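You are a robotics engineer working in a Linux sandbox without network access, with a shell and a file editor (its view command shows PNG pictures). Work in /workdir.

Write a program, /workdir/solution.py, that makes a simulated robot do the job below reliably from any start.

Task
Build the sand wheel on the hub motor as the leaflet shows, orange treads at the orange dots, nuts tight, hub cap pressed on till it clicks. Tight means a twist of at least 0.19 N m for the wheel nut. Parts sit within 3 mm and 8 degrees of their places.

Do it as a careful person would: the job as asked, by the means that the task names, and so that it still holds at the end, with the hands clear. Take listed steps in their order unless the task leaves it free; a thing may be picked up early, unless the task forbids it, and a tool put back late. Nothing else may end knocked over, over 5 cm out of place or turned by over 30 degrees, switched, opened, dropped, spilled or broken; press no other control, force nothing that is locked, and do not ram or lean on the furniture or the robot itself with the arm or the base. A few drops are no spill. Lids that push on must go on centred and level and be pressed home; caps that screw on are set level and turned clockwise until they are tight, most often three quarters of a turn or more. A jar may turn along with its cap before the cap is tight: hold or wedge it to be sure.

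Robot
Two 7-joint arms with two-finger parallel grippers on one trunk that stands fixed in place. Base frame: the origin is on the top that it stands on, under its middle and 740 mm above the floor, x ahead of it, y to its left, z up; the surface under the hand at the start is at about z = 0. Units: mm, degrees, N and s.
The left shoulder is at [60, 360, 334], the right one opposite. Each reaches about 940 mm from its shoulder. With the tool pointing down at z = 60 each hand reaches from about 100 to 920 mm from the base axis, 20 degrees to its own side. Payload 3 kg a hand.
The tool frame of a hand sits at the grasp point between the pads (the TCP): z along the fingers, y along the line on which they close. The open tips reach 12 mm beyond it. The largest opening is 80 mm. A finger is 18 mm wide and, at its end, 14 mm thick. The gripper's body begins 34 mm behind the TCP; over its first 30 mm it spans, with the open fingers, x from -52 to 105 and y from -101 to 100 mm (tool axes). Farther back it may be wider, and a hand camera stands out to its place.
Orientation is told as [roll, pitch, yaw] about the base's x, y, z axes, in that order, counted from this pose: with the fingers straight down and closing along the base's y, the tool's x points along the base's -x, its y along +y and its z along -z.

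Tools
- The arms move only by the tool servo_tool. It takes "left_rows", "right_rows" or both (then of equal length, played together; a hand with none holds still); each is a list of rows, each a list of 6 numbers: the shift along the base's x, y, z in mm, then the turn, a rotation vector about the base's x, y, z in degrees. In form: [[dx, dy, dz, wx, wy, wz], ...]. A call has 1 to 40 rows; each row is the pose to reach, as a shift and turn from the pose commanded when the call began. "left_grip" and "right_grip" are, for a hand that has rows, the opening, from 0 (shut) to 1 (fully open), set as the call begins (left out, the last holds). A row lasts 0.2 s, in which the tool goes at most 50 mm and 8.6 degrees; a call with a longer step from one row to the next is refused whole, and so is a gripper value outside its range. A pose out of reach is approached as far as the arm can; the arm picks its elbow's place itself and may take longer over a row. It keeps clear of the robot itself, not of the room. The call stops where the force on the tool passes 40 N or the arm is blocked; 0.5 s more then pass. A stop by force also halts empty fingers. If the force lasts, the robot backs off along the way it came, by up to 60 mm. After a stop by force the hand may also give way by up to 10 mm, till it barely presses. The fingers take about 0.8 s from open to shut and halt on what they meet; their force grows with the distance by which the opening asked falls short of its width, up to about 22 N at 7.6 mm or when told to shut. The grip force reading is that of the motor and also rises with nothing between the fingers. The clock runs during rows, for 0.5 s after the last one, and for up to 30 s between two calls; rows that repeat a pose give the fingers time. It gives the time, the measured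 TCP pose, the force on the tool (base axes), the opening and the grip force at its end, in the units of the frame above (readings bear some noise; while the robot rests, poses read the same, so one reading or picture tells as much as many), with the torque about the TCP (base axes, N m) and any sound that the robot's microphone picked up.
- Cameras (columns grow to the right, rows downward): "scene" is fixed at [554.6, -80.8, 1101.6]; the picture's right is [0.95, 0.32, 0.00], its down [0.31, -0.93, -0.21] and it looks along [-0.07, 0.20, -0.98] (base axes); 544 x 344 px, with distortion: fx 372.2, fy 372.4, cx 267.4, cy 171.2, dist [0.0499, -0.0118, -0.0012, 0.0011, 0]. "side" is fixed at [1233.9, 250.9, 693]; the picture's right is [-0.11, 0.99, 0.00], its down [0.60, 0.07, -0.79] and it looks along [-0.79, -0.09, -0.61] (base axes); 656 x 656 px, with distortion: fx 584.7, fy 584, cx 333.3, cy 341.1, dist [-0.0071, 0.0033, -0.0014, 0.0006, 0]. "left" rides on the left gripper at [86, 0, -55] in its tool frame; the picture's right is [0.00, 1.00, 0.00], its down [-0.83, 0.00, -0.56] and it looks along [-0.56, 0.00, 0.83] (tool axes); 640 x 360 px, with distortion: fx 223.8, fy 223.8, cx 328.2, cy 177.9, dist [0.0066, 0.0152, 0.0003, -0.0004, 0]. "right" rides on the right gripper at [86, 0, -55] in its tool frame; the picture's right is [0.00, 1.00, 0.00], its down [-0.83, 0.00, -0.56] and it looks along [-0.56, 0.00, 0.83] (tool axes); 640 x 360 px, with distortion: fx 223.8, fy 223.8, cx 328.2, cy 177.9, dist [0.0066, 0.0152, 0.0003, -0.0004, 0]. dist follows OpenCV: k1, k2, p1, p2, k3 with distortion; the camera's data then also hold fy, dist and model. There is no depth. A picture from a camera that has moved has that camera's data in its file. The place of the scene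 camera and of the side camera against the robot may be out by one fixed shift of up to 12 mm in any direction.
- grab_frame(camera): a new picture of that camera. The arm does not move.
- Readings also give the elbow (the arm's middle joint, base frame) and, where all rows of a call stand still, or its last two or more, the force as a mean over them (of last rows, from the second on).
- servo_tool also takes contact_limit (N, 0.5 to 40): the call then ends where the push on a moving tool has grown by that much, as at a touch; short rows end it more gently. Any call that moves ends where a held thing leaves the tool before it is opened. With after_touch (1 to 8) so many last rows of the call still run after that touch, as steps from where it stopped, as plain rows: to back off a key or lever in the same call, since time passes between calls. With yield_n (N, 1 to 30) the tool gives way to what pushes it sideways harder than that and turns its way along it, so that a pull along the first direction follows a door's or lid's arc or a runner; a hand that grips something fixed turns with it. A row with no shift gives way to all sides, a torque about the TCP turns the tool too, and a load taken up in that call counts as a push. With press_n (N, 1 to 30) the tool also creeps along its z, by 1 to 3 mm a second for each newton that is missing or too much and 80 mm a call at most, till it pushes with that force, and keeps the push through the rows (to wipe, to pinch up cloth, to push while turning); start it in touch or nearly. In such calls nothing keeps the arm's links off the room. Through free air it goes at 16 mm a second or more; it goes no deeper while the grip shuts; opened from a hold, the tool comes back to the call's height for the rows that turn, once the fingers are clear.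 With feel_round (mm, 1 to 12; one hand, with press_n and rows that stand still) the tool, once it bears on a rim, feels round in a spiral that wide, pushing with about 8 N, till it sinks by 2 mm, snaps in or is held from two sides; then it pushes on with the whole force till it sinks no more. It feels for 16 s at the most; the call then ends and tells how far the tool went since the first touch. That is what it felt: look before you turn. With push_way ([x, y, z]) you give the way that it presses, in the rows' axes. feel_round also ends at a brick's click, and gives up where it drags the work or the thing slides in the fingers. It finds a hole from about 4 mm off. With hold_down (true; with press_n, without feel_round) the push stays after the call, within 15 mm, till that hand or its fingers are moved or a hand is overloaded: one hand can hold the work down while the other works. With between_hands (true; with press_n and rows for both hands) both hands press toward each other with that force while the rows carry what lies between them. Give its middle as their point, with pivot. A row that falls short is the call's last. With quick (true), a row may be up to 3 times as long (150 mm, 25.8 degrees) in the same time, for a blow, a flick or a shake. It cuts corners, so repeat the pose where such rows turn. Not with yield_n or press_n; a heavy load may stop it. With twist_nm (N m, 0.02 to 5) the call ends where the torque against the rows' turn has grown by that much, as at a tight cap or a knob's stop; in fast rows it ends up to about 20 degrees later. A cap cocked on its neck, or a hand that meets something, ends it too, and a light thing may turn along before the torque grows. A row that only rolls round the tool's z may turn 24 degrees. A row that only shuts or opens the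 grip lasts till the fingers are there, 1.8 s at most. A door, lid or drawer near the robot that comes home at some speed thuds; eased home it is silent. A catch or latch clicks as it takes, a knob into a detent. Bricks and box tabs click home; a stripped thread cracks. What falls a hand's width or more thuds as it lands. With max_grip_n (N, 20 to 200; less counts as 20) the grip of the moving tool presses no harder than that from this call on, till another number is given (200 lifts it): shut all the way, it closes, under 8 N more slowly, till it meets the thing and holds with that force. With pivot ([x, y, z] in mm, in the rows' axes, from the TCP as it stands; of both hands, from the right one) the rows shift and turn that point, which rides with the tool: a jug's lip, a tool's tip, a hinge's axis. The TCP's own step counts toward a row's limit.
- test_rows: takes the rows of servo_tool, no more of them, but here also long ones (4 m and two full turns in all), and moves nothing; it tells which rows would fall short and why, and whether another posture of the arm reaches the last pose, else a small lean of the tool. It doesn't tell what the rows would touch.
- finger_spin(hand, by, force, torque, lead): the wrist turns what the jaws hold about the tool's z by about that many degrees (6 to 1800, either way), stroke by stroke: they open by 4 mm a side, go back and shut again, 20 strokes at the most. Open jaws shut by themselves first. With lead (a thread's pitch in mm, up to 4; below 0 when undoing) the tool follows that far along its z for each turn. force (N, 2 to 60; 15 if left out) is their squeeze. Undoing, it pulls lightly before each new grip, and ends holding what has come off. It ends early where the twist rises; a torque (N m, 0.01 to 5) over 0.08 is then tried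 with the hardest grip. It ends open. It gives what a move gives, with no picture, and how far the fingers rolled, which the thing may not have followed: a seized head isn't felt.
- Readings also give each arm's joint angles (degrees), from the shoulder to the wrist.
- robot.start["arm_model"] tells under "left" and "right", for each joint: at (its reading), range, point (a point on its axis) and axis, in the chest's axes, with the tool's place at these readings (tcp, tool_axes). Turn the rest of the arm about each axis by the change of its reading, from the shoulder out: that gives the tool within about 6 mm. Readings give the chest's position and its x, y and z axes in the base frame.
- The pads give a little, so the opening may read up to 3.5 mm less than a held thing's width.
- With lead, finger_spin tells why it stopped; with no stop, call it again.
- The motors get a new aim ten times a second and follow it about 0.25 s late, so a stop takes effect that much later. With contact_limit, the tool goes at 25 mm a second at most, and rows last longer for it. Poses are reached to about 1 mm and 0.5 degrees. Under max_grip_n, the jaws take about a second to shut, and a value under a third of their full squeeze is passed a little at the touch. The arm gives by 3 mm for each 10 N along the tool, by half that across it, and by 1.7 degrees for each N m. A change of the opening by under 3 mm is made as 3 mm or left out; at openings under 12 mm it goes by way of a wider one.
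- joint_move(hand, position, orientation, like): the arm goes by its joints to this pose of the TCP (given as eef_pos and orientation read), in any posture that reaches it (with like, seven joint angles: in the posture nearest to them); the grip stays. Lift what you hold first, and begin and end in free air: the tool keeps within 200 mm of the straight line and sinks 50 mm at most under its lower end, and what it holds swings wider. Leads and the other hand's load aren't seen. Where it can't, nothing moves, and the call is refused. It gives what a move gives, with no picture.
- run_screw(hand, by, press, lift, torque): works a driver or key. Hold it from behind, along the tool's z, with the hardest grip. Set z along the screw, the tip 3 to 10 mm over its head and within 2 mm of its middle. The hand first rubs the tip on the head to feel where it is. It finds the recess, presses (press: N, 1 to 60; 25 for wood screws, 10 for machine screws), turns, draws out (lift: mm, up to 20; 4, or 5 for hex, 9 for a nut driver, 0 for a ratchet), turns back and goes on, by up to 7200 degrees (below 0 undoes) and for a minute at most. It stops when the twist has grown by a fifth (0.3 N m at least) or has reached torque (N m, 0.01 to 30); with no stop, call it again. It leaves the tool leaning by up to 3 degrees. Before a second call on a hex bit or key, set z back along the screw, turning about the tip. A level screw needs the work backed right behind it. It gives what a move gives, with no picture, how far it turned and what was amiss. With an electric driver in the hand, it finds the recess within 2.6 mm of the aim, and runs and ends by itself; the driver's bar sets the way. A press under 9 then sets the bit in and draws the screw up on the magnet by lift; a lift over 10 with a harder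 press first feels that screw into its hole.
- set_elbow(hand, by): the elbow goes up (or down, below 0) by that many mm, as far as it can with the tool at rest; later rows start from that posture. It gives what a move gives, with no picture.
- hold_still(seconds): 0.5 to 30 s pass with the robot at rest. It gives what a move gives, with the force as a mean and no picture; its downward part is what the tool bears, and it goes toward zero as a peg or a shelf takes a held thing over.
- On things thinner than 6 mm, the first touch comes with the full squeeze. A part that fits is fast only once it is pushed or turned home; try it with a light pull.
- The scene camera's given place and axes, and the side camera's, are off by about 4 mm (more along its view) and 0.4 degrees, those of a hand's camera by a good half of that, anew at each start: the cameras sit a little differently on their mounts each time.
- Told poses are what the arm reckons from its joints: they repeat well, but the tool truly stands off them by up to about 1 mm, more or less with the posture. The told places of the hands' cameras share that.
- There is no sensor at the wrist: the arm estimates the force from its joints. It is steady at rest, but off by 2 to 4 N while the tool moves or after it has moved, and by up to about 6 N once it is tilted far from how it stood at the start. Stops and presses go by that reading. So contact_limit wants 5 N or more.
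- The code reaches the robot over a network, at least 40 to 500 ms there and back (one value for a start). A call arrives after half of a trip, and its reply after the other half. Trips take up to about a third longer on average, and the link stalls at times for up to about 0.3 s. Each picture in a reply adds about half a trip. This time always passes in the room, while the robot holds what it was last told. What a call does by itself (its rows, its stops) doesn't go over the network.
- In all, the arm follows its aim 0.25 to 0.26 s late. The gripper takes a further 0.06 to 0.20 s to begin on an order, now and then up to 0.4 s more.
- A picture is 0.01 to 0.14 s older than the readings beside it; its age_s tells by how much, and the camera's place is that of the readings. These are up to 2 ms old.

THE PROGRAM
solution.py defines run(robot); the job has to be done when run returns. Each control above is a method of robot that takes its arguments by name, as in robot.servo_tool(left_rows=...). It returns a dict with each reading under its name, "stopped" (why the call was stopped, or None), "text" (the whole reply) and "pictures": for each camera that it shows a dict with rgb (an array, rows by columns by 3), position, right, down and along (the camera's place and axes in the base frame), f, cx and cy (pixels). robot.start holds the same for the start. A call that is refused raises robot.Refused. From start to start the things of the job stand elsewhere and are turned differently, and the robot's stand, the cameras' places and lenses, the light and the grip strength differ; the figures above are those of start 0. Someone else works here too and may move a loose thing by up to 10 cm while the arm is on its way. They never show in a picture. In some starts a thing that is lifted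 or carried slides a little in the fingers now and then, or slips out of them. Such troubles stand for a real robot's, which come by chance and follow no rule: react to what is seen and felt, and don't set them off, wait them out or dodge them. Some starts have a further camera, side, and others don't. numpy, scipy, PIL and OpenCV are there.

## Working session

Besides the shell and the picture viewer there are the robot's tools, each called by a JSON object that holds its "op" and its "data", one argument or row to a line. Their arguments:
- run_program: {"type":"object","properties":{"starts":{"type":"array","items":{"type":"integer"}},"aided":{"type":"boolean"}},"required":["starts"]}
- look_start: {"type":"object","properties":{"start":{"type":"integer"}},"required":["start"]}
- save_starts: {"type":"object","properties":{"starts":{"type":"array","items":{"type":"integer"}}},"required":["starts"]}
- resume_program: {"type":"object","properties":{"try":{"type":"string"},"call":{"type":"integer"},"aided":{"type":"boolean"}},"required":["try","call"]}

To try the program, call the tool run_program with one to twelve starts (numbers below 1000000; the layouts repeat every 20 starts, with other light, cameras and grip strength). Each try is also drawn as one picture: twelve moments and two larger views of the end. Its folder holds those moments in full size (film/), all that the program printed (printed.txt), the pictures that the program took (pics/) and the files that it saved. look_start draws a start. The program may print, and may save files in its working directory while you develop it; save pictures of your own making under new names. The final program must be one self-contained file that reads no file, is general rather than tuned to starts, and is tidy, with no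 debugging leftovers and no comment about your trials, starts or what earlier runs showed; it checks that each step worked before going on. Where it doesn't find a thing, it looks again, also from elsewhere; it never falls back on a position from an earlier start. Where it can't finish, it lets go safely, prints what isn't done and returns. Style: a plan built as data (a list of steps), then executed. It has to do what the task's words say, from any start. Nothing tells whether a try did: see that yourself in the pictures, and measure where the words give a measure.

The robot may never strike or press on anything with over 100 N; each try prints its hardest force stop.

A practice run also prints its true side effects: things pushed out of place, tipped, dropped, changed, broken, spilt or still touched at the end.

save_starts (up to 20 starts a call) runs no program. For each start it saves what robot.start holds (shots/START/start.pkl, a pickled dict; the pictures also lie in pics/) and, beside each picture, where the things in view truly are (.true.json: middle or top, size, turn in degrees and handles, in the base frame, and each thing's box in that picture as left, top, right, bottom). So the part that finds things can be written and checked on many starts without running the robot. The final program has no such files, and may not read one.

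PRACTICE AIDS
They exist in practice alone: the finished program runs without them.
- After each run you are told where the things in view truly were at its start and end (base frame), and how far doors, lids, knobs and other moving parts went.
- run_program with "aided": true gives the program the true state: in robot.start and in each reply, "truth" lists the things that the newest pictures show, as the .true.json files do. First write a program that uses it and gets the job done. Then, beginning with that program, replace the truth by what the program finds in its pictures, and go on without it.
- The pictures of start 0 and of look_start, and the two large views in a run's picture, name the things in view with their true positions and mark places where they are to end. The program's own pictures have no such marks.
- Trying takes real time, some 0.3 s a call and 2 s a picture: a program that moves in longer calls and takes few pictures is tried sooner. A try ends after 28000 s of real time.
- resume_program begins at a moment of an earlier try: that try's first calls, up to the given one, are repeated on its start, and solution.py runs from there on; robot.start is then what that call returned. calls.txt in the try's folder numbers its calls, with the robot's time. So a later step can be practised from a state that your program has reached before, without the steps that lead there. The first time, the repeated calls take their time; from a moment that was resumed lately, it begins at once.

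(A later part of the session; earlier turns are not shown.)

{"op": "run_program", "data": {
  "starts": [40,43,45,48,49,54,56,59],
  "aided": true
}}

```text
start 40: the program ran to its end; ended at 1755 s after 668 calls; force stops 0; side effects: none; picture: runs/023_start40/film.png
truly, at the start (base frame, mm): slotted rim middle [712.0, -38.0, 25.0], turned -160.0 degrees; orange tread middle [687.0, 90.0, 41.0], turned 90.0 degrees; black tread middle [770.0, 90.0, 41.0], turned 90.0 degrees; black tread middle [604.0, 89.0, 41.0], turned 90.0 degrees; orange tread middle [528.0, 149.0, 40.0], turned -65.0 degrees; black tread middle [806.0, 165.0, 40.0], turned -171.0 degrees; black tread middle [668.0, 245.0, 29.0], turned 127.0 degrees; orange tread middle [213.0, 89.0, 41.0], turned 90.0 degrees; black tread middle [296.0, 89.0, 41.0], turned 90.0 degrees; black tread middle [130.0, 89.0, 41.0], turned 90.0 degrees; outer rim middle [188.0, -38.0, 23.0], turned 165.0 degrees; wheel nut middle [308.0, 241.0, 12.0], turned 136.0 degrees; wheel nut middle [257.0, 186.0, 23.0], turned -176.0 degrees; wheel nut middle [164.0, 154.0, 23.0], turned -145.0 degrees; hub cap middle [80.0, 209.0, 12.0], turned 163.0 degrees; hub motor middle [450.0, 10.0, 71.0], turned -180.0 degrees
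truly, at the end (base frame, mm): slotted rim middle [450.0, 11.0, 71.0], turned 60.0 degrees; orange tread middle [451.0, 84.0, 86.0], turned 90.0 degrees; black tread middle [424.0, -59.0, 86.0], turned -109.0 degrees; black tread middle [523.0, 23.0, 86.0], turned 10.0 degrees; orange tread middle [514.0, -27.0, 86.0], turned -30.0 degrees; black tread middle [476.0, -59.0, 86.0], turned -70.0 degrees; black tread middle [377.0, 23.0, 86.0], turned 169.0 degrees; orange tread middle [385.0, -26.0, 86.0], turned -150.0 degrees; black tread middle [498.0, 67.0, 86.0], turned 49.0 degrees; black tread middle [403.0, 68.0, 86.0], turned 130.0 degrees; outer rim middle [450.0, 10.0, 121.0], turned -60.0 degrees; wheel nut middle [488.0, -12.0, 133.0], turned -160.0 degrees; wheel nut middle [412.0, -12.0, 133.0], turned 134.0 degrees; wheel nut middle [450.0, 54.0, 133.0], turned -139.0 degrees; hub cap middle [450.0, 10.0, 139.0], turned 174.0 degrees; wheel leaflet middle [379.0, -275.0, 133.0], turned 174.0 degrees
done 28/28 troubles 1 cpu 188 real 2486 MB 207

start 43: the program ran to its end; ended at 1934 s after 833 calls; force stops 0; side effects: none; picture: runs/023_start43/film.png
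truly, at the start (base frame, mm): slotted rim middle [712.0, -38.0, 25.0], turned -160.0 degrees; orange tread middle [687.0, 90.0, 41.0], turned 90.0 degrees; black tread middle [770.0, 90.0, 41.0], turned 90.0 degrees; black tread middle [556.0, 39.0, 40.0], turned -177.0 degrees; orange tread middle [599.0, 213.0, 29.0], turned 114.0 degrees; black tread middle [866.0, 190.0, 15.0], turned 99.0 degrees; black tread middle [655.0, 226.0, 14.0], turned -124.0 degrees; orange tread middle [213.0, 89.0, 41.0], turned 90.0 degrees; black tread middle [322.0, 43.0, 40.0], turned 19.0 degrees; black tread middle [130.0, 89.0, 41.0], turned 90.0 degrees; outer rim middle [188.0, -38.0, 23.0], turned 165.0 degrees; wheel nut middle [302.0, 181.0, 23.0], turned -135.0 degrees; wheel nut middle [277.0, 128.0, 23.0], turned 157.0 degrees; wheel nut middle [218.0, 252.0, 12.0], turned 61.0 degrees; hub cap middle [138.0, 247.0, 12.0], turned -103.0 degrees; wheel leaflet middle [432.0, -275.0, 133.0], turned 172.0 degrees
truly, at the end (base frame, mm): slotted rim middle [448.0, 10.0, 71.0], turned 60.0 degrees; orange tread middle [383.0, -26.0, 86.0], turned -150.0 degrees; black tread middle [496.0, 66.0, 86.0], turned 50.0 degrees; black tread middle [522.0, 22.0, 86.0], turned 10.0 degrees; orange tread middle [512.0, -27.0, 86.0], turned -30.0 degrees; black tread middle [376.0, 24.0, 86.0], turned 170.0 degrees; black tread middle [473.0, -60.0, 86.0], turned -70.0 degrees; orange tread middle [449.0, 84.0, 86.0], turned 90.0 degrees; black tread middle [422.0, -59.0, 86.0], turned -111.0 degrees; black tread middle [401.0, 67.0, 86.0], turned 131.0 degrees; outer rim middle [448.0, 11.0, 121.0], turned -180.0 degrees; wheel nut middle [449.0, 54.0, 133.0], turned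 136.0 degrees; wheel nut middle [487.0, -12.0, 133.0], turned -30.0 degrees; wheel nut middle [411.0, -12.0, 133.0], turned -86.0 degrees; hub cap middle [138.0, 247.0, 12.0], turned -103.0 degrees; wheel kit board middle [450.0, 30.0, 10.0], turned -180.0 degrees
done 25/28 troubles 6 cpu 272 real 2843 MB 277

start 45: the program ran to its end; ended at 1963 s after 731 calls; force stops 0; side effects: none; picture: runs/023_start45/film.png
truly, at the start (base frame, mm): slotted rim middle [763.0, -98.0, 25.0], turned -5.0 degrees; orange tread middle [682.0, 132.0, 32.0], turned -94.0 degrees; black tread middle [770.0, 90.0, 41.0], turned 90.0 degrees; black tread middle [604.0, 89.0, 41.0], turned 90.0 degrees; orange tread middle [537.0, 246.0, 29.0], turned -116.0 degrees; black tread middle [765.0, 210.0, 29.0], turned 90.0 degrees; black tread middle [618.0, 247.0, 14.0], turned 96.0 degrees; orange tread middle [213.0, 89.0, 41.0], turned 90.0 degrees; black tread middle [296.0, 89.0, 41.0], turned 90.0 degrees; black tread middle [130.0, 89.0, 41.0], turned 90.0 degrees; outer rim middle [188.0, -38.0, 23.0], turned 165.0 degrees; wheel nut middle [315.0, 152.0, 23.0], turned -180.0 degrees; wheel nut middle [253.0, 248.0, 12.0], turned -115.0 degrees; wheel nut middle [202.0, 182.0, 23.0], turned -46.0 degrees; hub cap middle [43.0, 138.0, 12.0], turned -143.0 degrees; wheel leaflet middle [437.0, -251.0, 133.0], turned 180.0 degrees
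truly, at the end (base frame, mm): slotted rim middle [450.0, 10.0, 71.0], turned -61.0 degrees; orange tread middle [385.0, -26.0, 86.0], turned -151.0 degrees; black tread middle [404.0, 68.0, 86.0], turned 130.0 degrees; black tread middle [523.0, 21.0, 86.0], turned 9.0 degrees; orange tread middle [513.0, -28.0, 86.0], turned -32.0 degrees; black tread middle [499.0, 66.0, 86.0], turned 50.0 degrees; black tread middle [474.0, -60.0, 86.0], turned -70.0 degrees; orange tread middle [452.0, 84.0, 86.0], turned 89.0 degrees; black tread middle [377.0, 25.0, 86.0], turned 170.0 degrees; black tread middle [423.0, -59.0, 86.0], turned -111.0 degrees; outer rim middle [451.0, 10.0, 121.0], turned -60.0 degrees; wheel nut middle [412.0, -12.0, 133.0], turned -98.0 degrees; wheel nut middle [488.0, -12.0, 133.0], turned -141.0 degrees; wheel nut middle [450.0, 54.0, 133.0], turned -90.0 degrees; hub cap middle [451.0, 10.0, 139.0], turned 159.0 degrees; wheel leaflet middle [437.0, -251.0, 133.0], turned 180.0 degrees
done 28/28 troubles 1 cpu 224 real 3056 MB 219

start 48: the program ran to its end; ended at 1793 s after 713 calls; force stops 0; side effects: none; picture: runs/023_start48/film.png
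truly, at the start (base frame, mm): slotted rim middle [739.0, -32.0, 25.0], turned 179.0 degrees; orange tread middle [687.0, 89.0, 41.0], turned 90.0 degrees; black tread middle [770.0, 89.0, 41.0], turned 90.0 degrees; black tread middle [570.0, 50.0, 40.0], turned -118.0 degrees; orange tread middle [621.0, 224.0, 18.0], turned -104.0 degrees; black tread middle [740.0, 208.0, 16.0], turned -12.0 degrees; black tread middle [660.0, 199.0, 33.0], turned -40.0 degrees; orange tread middle [213.0, 89.0, 41.0], turned 90.0 degrees; black tread middle [296.0, 89.0, 41.0], turned 90.0 degrees; black tread middle [130.0, 89.0, 41.0], turned 90.0 degrees; outer rim middle [199.0, -38.0, 23.0], turned -6.0 degrees; wheel nut middle [312.0, 235.0, 12.0], turned -27.0 degrees; wheel nut middle [239.0, 159.0, 23.0], turned -24.0 degrees; wheel nut middle [212.0, 206.0, 12.0], turned -21.0 degrees; hub cap middle [147.0, 204.0, 14.0], turned 61.0 degrees; wheel leaflet middle [540.0, -268.0, 133.0], turned -178.0 degrees
truly, at the end (base frame, mm): slotted rim middle [449.0, 11.0, 71.0], turned -179.0 degrees; orange tread middle [449.0, 85.0, 86.0], turned 90.0 degrees; black tread middle [425.0, -59.0, 86.0], turned -109.0 degrees; black tread middle [523.0, 25.0, 86.0], turned 11.0 degrees; orange tread middle [514.0, -26.0, 86.0], turned -30.0 degrees; black tread middle [496.0, 68.0, 86.0], turned 51.0 degrees; black tread middle [401.0, 67.0, 86.0], turned 131.0 degrees; orange tread middle [386.0, -27.0, 86.0], turned -150.0 degrees; black tread middle [376.0, 23.0, 86.0], turned 170.0 degrees; black tread middle [475.0, -59.0, 86.0], turned -69.0 degrees; outer rim middle [450.0, 11.0, 121.0], turned 60.0 degrees; wheel nut middle [450.0, 55.0, 133.0], turned -131.0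 degrees; wheel nut middle [412.0, -12.0, 133.0], turned -5.0 degrees; wheel nut middle [488.0, -11.0, 133.0], turned -62.0 degrees; hub cap middle [450.0, 11.0, 139.0], turned 58.0 degrees; wheel leaflet middle [540.0, -268.0, 133.0], turned -178.0 degrees
done 28/28 troubles 3 cpu 190 real 2819 MB 210

start 49: the program ran to its end; ended at 1808 s after 749 calls; force stops 0; side effects: none; picture: runs/023_start49/film.png
truly, at the start (base frame, mm): slotted rim middle [731.0, -40.0, 25.0], turned -93.0 degrees; orange tread middle [685.0, 88.0, 41.0], turned 90.0 degrees; black tread middle [770.0, 89.0, 41.0], turned 93.0 degrees; black tread middle [558.0, 57.0, 40.0], turned 49.0 degrees; orange tread middle [575.0, 204.0, 16.0], turned -58.0 degrees; black tread middle [729.0, 115.0, 31.0], turned 58.0 degrees; black tread middle [736.0, 239.0, 14.0], turned -176.0 degrees; orange tread middle [213.0, 89.0, 41.0], turned 90.0 degrees; black tread middle [296.0, 89.0, 41.0], turned 90.0 degrees; black tread middle [130.0, 89.0, 41.0], turned 90.0 degrees; outer rim middle [188.0, -38.0, 23.0], turned 165.0 degrees; wheel nut middle [315.0, 152.0, 23.0], turned 180.0 degrees; wheel nut middle [277.0, 220.0, 12.0], turned -68.0 degrees; wheel nut middle [218.0, 211.0, 12.0], turned 70.0 degrees; hub cap middle [42.0, 161.0, 12.0], turned 150.0 degrees; wheel leaflet middle [426.0, -277.0, 133.0], turned 177.0 degrees
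truly, at the end (base frame, mm): slotted rim middle [450.0, 10.0, 71.0], turned 61.0 degrees; orange tread middle [449.0, 84.0, 86.0], turned 91.0 degrees; black tread middle [426.0, -60.0, 86.0], turned -109.0 degrees; black tread middle [377.0, 21.0, 86.0], turned 170.0 degrees; orange tread middle [515.0, -26.0, 86.0], turned -29.0 degrees; black tread middle [402.0, 66.0, 86.0], turned 132.0 degrees; black tread middle [497.0, 68.0, 86.0], turned 50.0 degrees; orange tread middle [387.0, -28.0, 86.0], turned -149.0 degrees; black tread middle [477.0, -59.0, 86.0], turned -69.0 degrees; black tread middle [523.0, 24.0, 86.0], turned 11.0 degrees; outer rim middle [450.0, 9.0, 121.0], turned -180.0 degrees; wheel nut middle [450.0, 54.0, 133.0], turned -18.0 degrees; wheel nut middle [412.0, -12.0, 133.0], turned -60.0 degrees; wheel nut middle [488.0, -12.0, 133.0], turned 54.0 degrees; hub cap middle [450.0, 10.0, 140.0], turned 143.0 degrees; wheel leaflet middle [426.0, -277.0, 133.0], turned 177.0 degrees
done 28/28 troubles 3 cpu 193 real 2724 MB 209

start 54: the program ran to its end; ended at 776 s after 408 calls; force stops 0; side effects: none; picture: runs/023_start54/film.png
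truly, at the start (base frame, mm): slotted rim middle [712.0, -38.0, 25.0], turned -160.0 degrees; orange tread middle [687.0, 89.0, 41.0], turned 90.0 degrees; black tread middle [770.0, 89.0, 41.0], turned 90.0 degrees; black tread middle [559.0, 70.0, 40.0], turned -80.0 degrees; orange tread middle [542.0, 129.0, 25.0], turned 173.0 degrees; black tread middle [757.0, 213.0, 20.0], turned 127.0 degrees; black tread middle [635.0, 125.0, 25.0], turned -170.0 degrees; orange tread middle [213.0, 89.0, 41.0], turned 90.0 degrees; black tread middle [357.0, 75.0, 25.0], turned 10.0 degrees; black tread middle [130.0, 89.0, 41.0], turned 90.0 degrees; outer rim middle [188.0, -38.0, 23.0], turned 165.0 degrees; wheel nut middle [315.0, 152.0, 23.0], turned 180.0 degrees; wheel nut middle [292.0, 236.0, 12.0], turned 91.0 degrees; wheel nut middle [213.0, 208.0, 12.0], turned 174.0 degrees; hub cap middle [33.0, 172.0, 12.0], turned -164.0 degrees; wheel leaflet middle [468.0, -276.0, 133.0], turned 171.0 degrees
truly, at the end (base frame, mm): slotted rim middle [451.0, 10.0, 71.0], turned -180.0 degrees; orange tread middle [450.0, 84.0, 86.0], turned 92.0 degrees; black tread middle [378.0, 22.0, 86.0], turned 170.0 degrees; black tread middle [550.0, 110.0, 25.0], turned -85.0 degrees; orange tread middle [515.0, -27.0, 86.0], turned -30.0 degrees; black tread middle [757.0, 213.0, 20.0], turned 127.0 degrees; black tread middle [635.0, 125.0, 25.0], turned -170.0 degrees; orange tread middle [387.0, -28.0, 86.0], turned -150.0 degrees; black tread middle [655.0, -59.0, 25.0], turned 77.0 degrees; black tread middle [403.0, 66.0, 86.0], turned 130.0 degrees; outer rim middle [188.0, -38.0, 23.0], turned 165.0 degrees; wheel nut middle [315.0, 152.0, 23.0], turned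 180.0 degrees; wheel nut middle [292.0, 236.0, 12.0], turned 91.0 degrees; wheel nut middle [213.0, 208.0, 12.0], turned 174.0 degrees; hub cap middle [33.0, 172.0, 12.0], turned -164.0 degrees; hub motor middle [450.0, 10.0, 71.0], turned 180.0 degrees
done 10/28 troubles 6 cpu 226 real 1098 MB 233

start 56: the program ran to its end; ended at 574 s after 294 calls; force stops 0; side effects: none; picture: runs/023_start56/film.png
truly, at the start (base frame, mm): slotted rim middle [762.0, -38.0, 25.0], turned -160.0 degrees; orange tread middle [740.0, 131.0, 34.0], turned -92.0 degrees; black tread middle [820.0, 89.0, 41.0], turned 90.0 degrees; black tread middle [654.0, 89.0, 41.0], turned 90.0 degrees; orange tread middle [680.0, 254.0, 14.0], turned -150.0 degrees; black tread middle [800.0, 248.0, 14.0], turned -100.0 degrees; black tread middle [738.0, 189.0, 23.0], turned -133.0 degrees; orange tread middle [263.0, 89.0, 41.0], turned 90.0 degrees; black tread middle [346.0, 89.0, 41.0], turned 90.0 degrees; black tread middle [180.0, 89.0, 41.0], turned 90.0 degrees; outer rim middle [238.0, -38.0, 23.0], turned 165.0 degrees; wheel nut middle [349.0, 163.0, 23.0], turned 172.0 degrees; wheel nut middle [318.0, 238.0, 12.0], turned 11.0 degrees; wheel nut middle [270.0, 223.0, 12.0], turned -65.0 degrees; hub cap middle [169.0, 212.0, 12.0], turned -172.0 degrees; wheel leaflet middle [501.0, -264.0, 133.0], turned 177.0 degrees
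truly, at the end (base frame, mm): slotted rim middle [500.0, 10.0, 71.0], turned 59.0 degrees; orange tread middle [501.0, 84.0, 86.0], turned 90.0 degrees; black tread middle [820.0, 89.0, 41.0], turned 90.0 degrees; black tread middle [654.0, 89.0, 41.0], turned 90.0 degrees; orange tread middle [683.0, -79.0, 25.0], turned 75.0 degrees; black tread middle [800.0, 248.0, 14.0], turned -100.0 degrees; black tread middle [738.0, 190.0, 23.0], turned -133.0 degrees; orange tread middle [564.0, -27.0, 86.0], turned -30.0 degrees; black tread middle [346.0, 89.0, 41.0], turned 90.0 degrees; black tread middle [180.0, 89.0, 41.0], turned 90.0 degrees; outer rim middle [238.0, -38.0, 23.0], turned 165.0 degrees; wheel nut middle [349.0, 163.0, 23.0], turned 172.0 degrees; wheel nut middle [318.0, 238.0, 12.0], turned 11.0 degrees; wheel nut middle [270.0, 223.0, 12.0], turned -65.0 degrees; hub cap middle [169.0, 212.0, 12.0], turned -172.0 degrees; hub motor middle [500.0, 10.0, 71.0], turned -180.0 degrees
done 7/28 troubles 6 cpu 164 real 881 MB 195

start 59: the program ran to its end; ended at 2099 s after 777 calls; force stops 0; side effects: none; picture: runs/023_start59/film.png
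truly, at the start (base frame, mm): slotted rim middle [712.0, -38.0, 25.0], turned -160.0 degrees; orange tread middle [687.0, 89.0, 41.0], turned 90.0 degrees; black tread middle [772.0, 138.0, 32.0], turned 157.0 degrees; black tread middle [604.0, 89.0, 41.0], turned 90.0 degrees; orange tread middle [589.0, 277.0, 14.0], turned 24.0 degrees; black tread middle [782.0, 237.0, 24.0], turned -140.0 degrees; black tread middle [660.0, 253.0, 14.0], turned -18.0 degrees; orange tread middle [213.0, 89.0, 41.0], turned 90.0 degrees; black tread middle [296.0, 89.0, 41.0], turned 90.0 degrees; black tread middle [130.0, 89.0, 41.0], turned 90.0 degrees; outer rim middle [188.0, -38.0, 23.0], turned 165.0 degrees; wheel nut middle [275.0, 224.0, 12.0], turned -23.0 degrees; wheel nut middle [255.0, 152.0, 23.0], turned 180.0 degrees; wheel nut middle [184.0, 230.0, 13.0], turned 14.0 degrees; hub cap middle [83.0, 235.0, 12.0], turned 159.0 degrees; wheel leaflet middle [422.0, -280.0, 133.0], turned 176.0 degrees
truly, at the end (base frame, mm): slotted rim middle [449.0, 10.0, 71.0], turned 59.0 degrees; orange tread middle [513.0, -27.0, 86.0], turned -31.0 degrees; black tread middle [473.0, -60.0, 86.0], turned -70.0 degrees; black tread middle [522.0, 23.0, 86.0], turned 9.0 degrees; orange tread middle [384.0, -26.0, 86.0], turned -151.0 degrees; black tread middle [422.0, -59.0, 86.0], turned -111.0 degrees; black tread middle [376.0, 24.0, 86.0], turned 170.0 degrees; orange tread middle [450.0, 85.0, 86.0], turned 90.0 degrees; black tread middle [497.0, 67.0, 86.0], turned 49.0 degrees; black tread middle [402.0, 68.0, 86.0], turned 131.0 degrees; outer rim middle [449.0, 11.0, 121.0], turned -12.0 degrees; wheel nut middle [411.0, -11.0, 133.0], turned 55.0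 degrees; wheel nut middle [487.0, -12.0, 133.0], turned 56.0 degrees; wheel nut middle [450.0, 54.0, 133.0], turned 167.0 degrees; hub cap middle [83.0, 235.0, 12.0], turned 159.0 degrees; wheel leaflet middle [422.0, -280.0, 133.0], turned 176.0 degrees
done 25/28 troubles 6 cpu 241 real 3114 MB 209
```

```bash
cd /workdir && ls && ls runs | tail -20 && wc -l src/*
```

```text
__pycache__
dev
pics
runs
shots
solution.py
src
start0
view
021_start28
021_start29
022_start30
022_start31
022_start32
022_start33
022_start34
022_start35
022_start36
022_start37
022_start38
022_start39
023_start40
023_start43
023_start45
023_start48
023_start49
023_start54
023_start56
023_start59
  107 src/a_geom.py
  262 src/b_shapes.py
  135 src/c_view.py
  250 src/d_find.py
  174 src/e_arm.py
  193 src/f_bench.py
  217 src/g_plan.py
  447 src/h_job.py
   76 src/z_run.py
 1861 total
```

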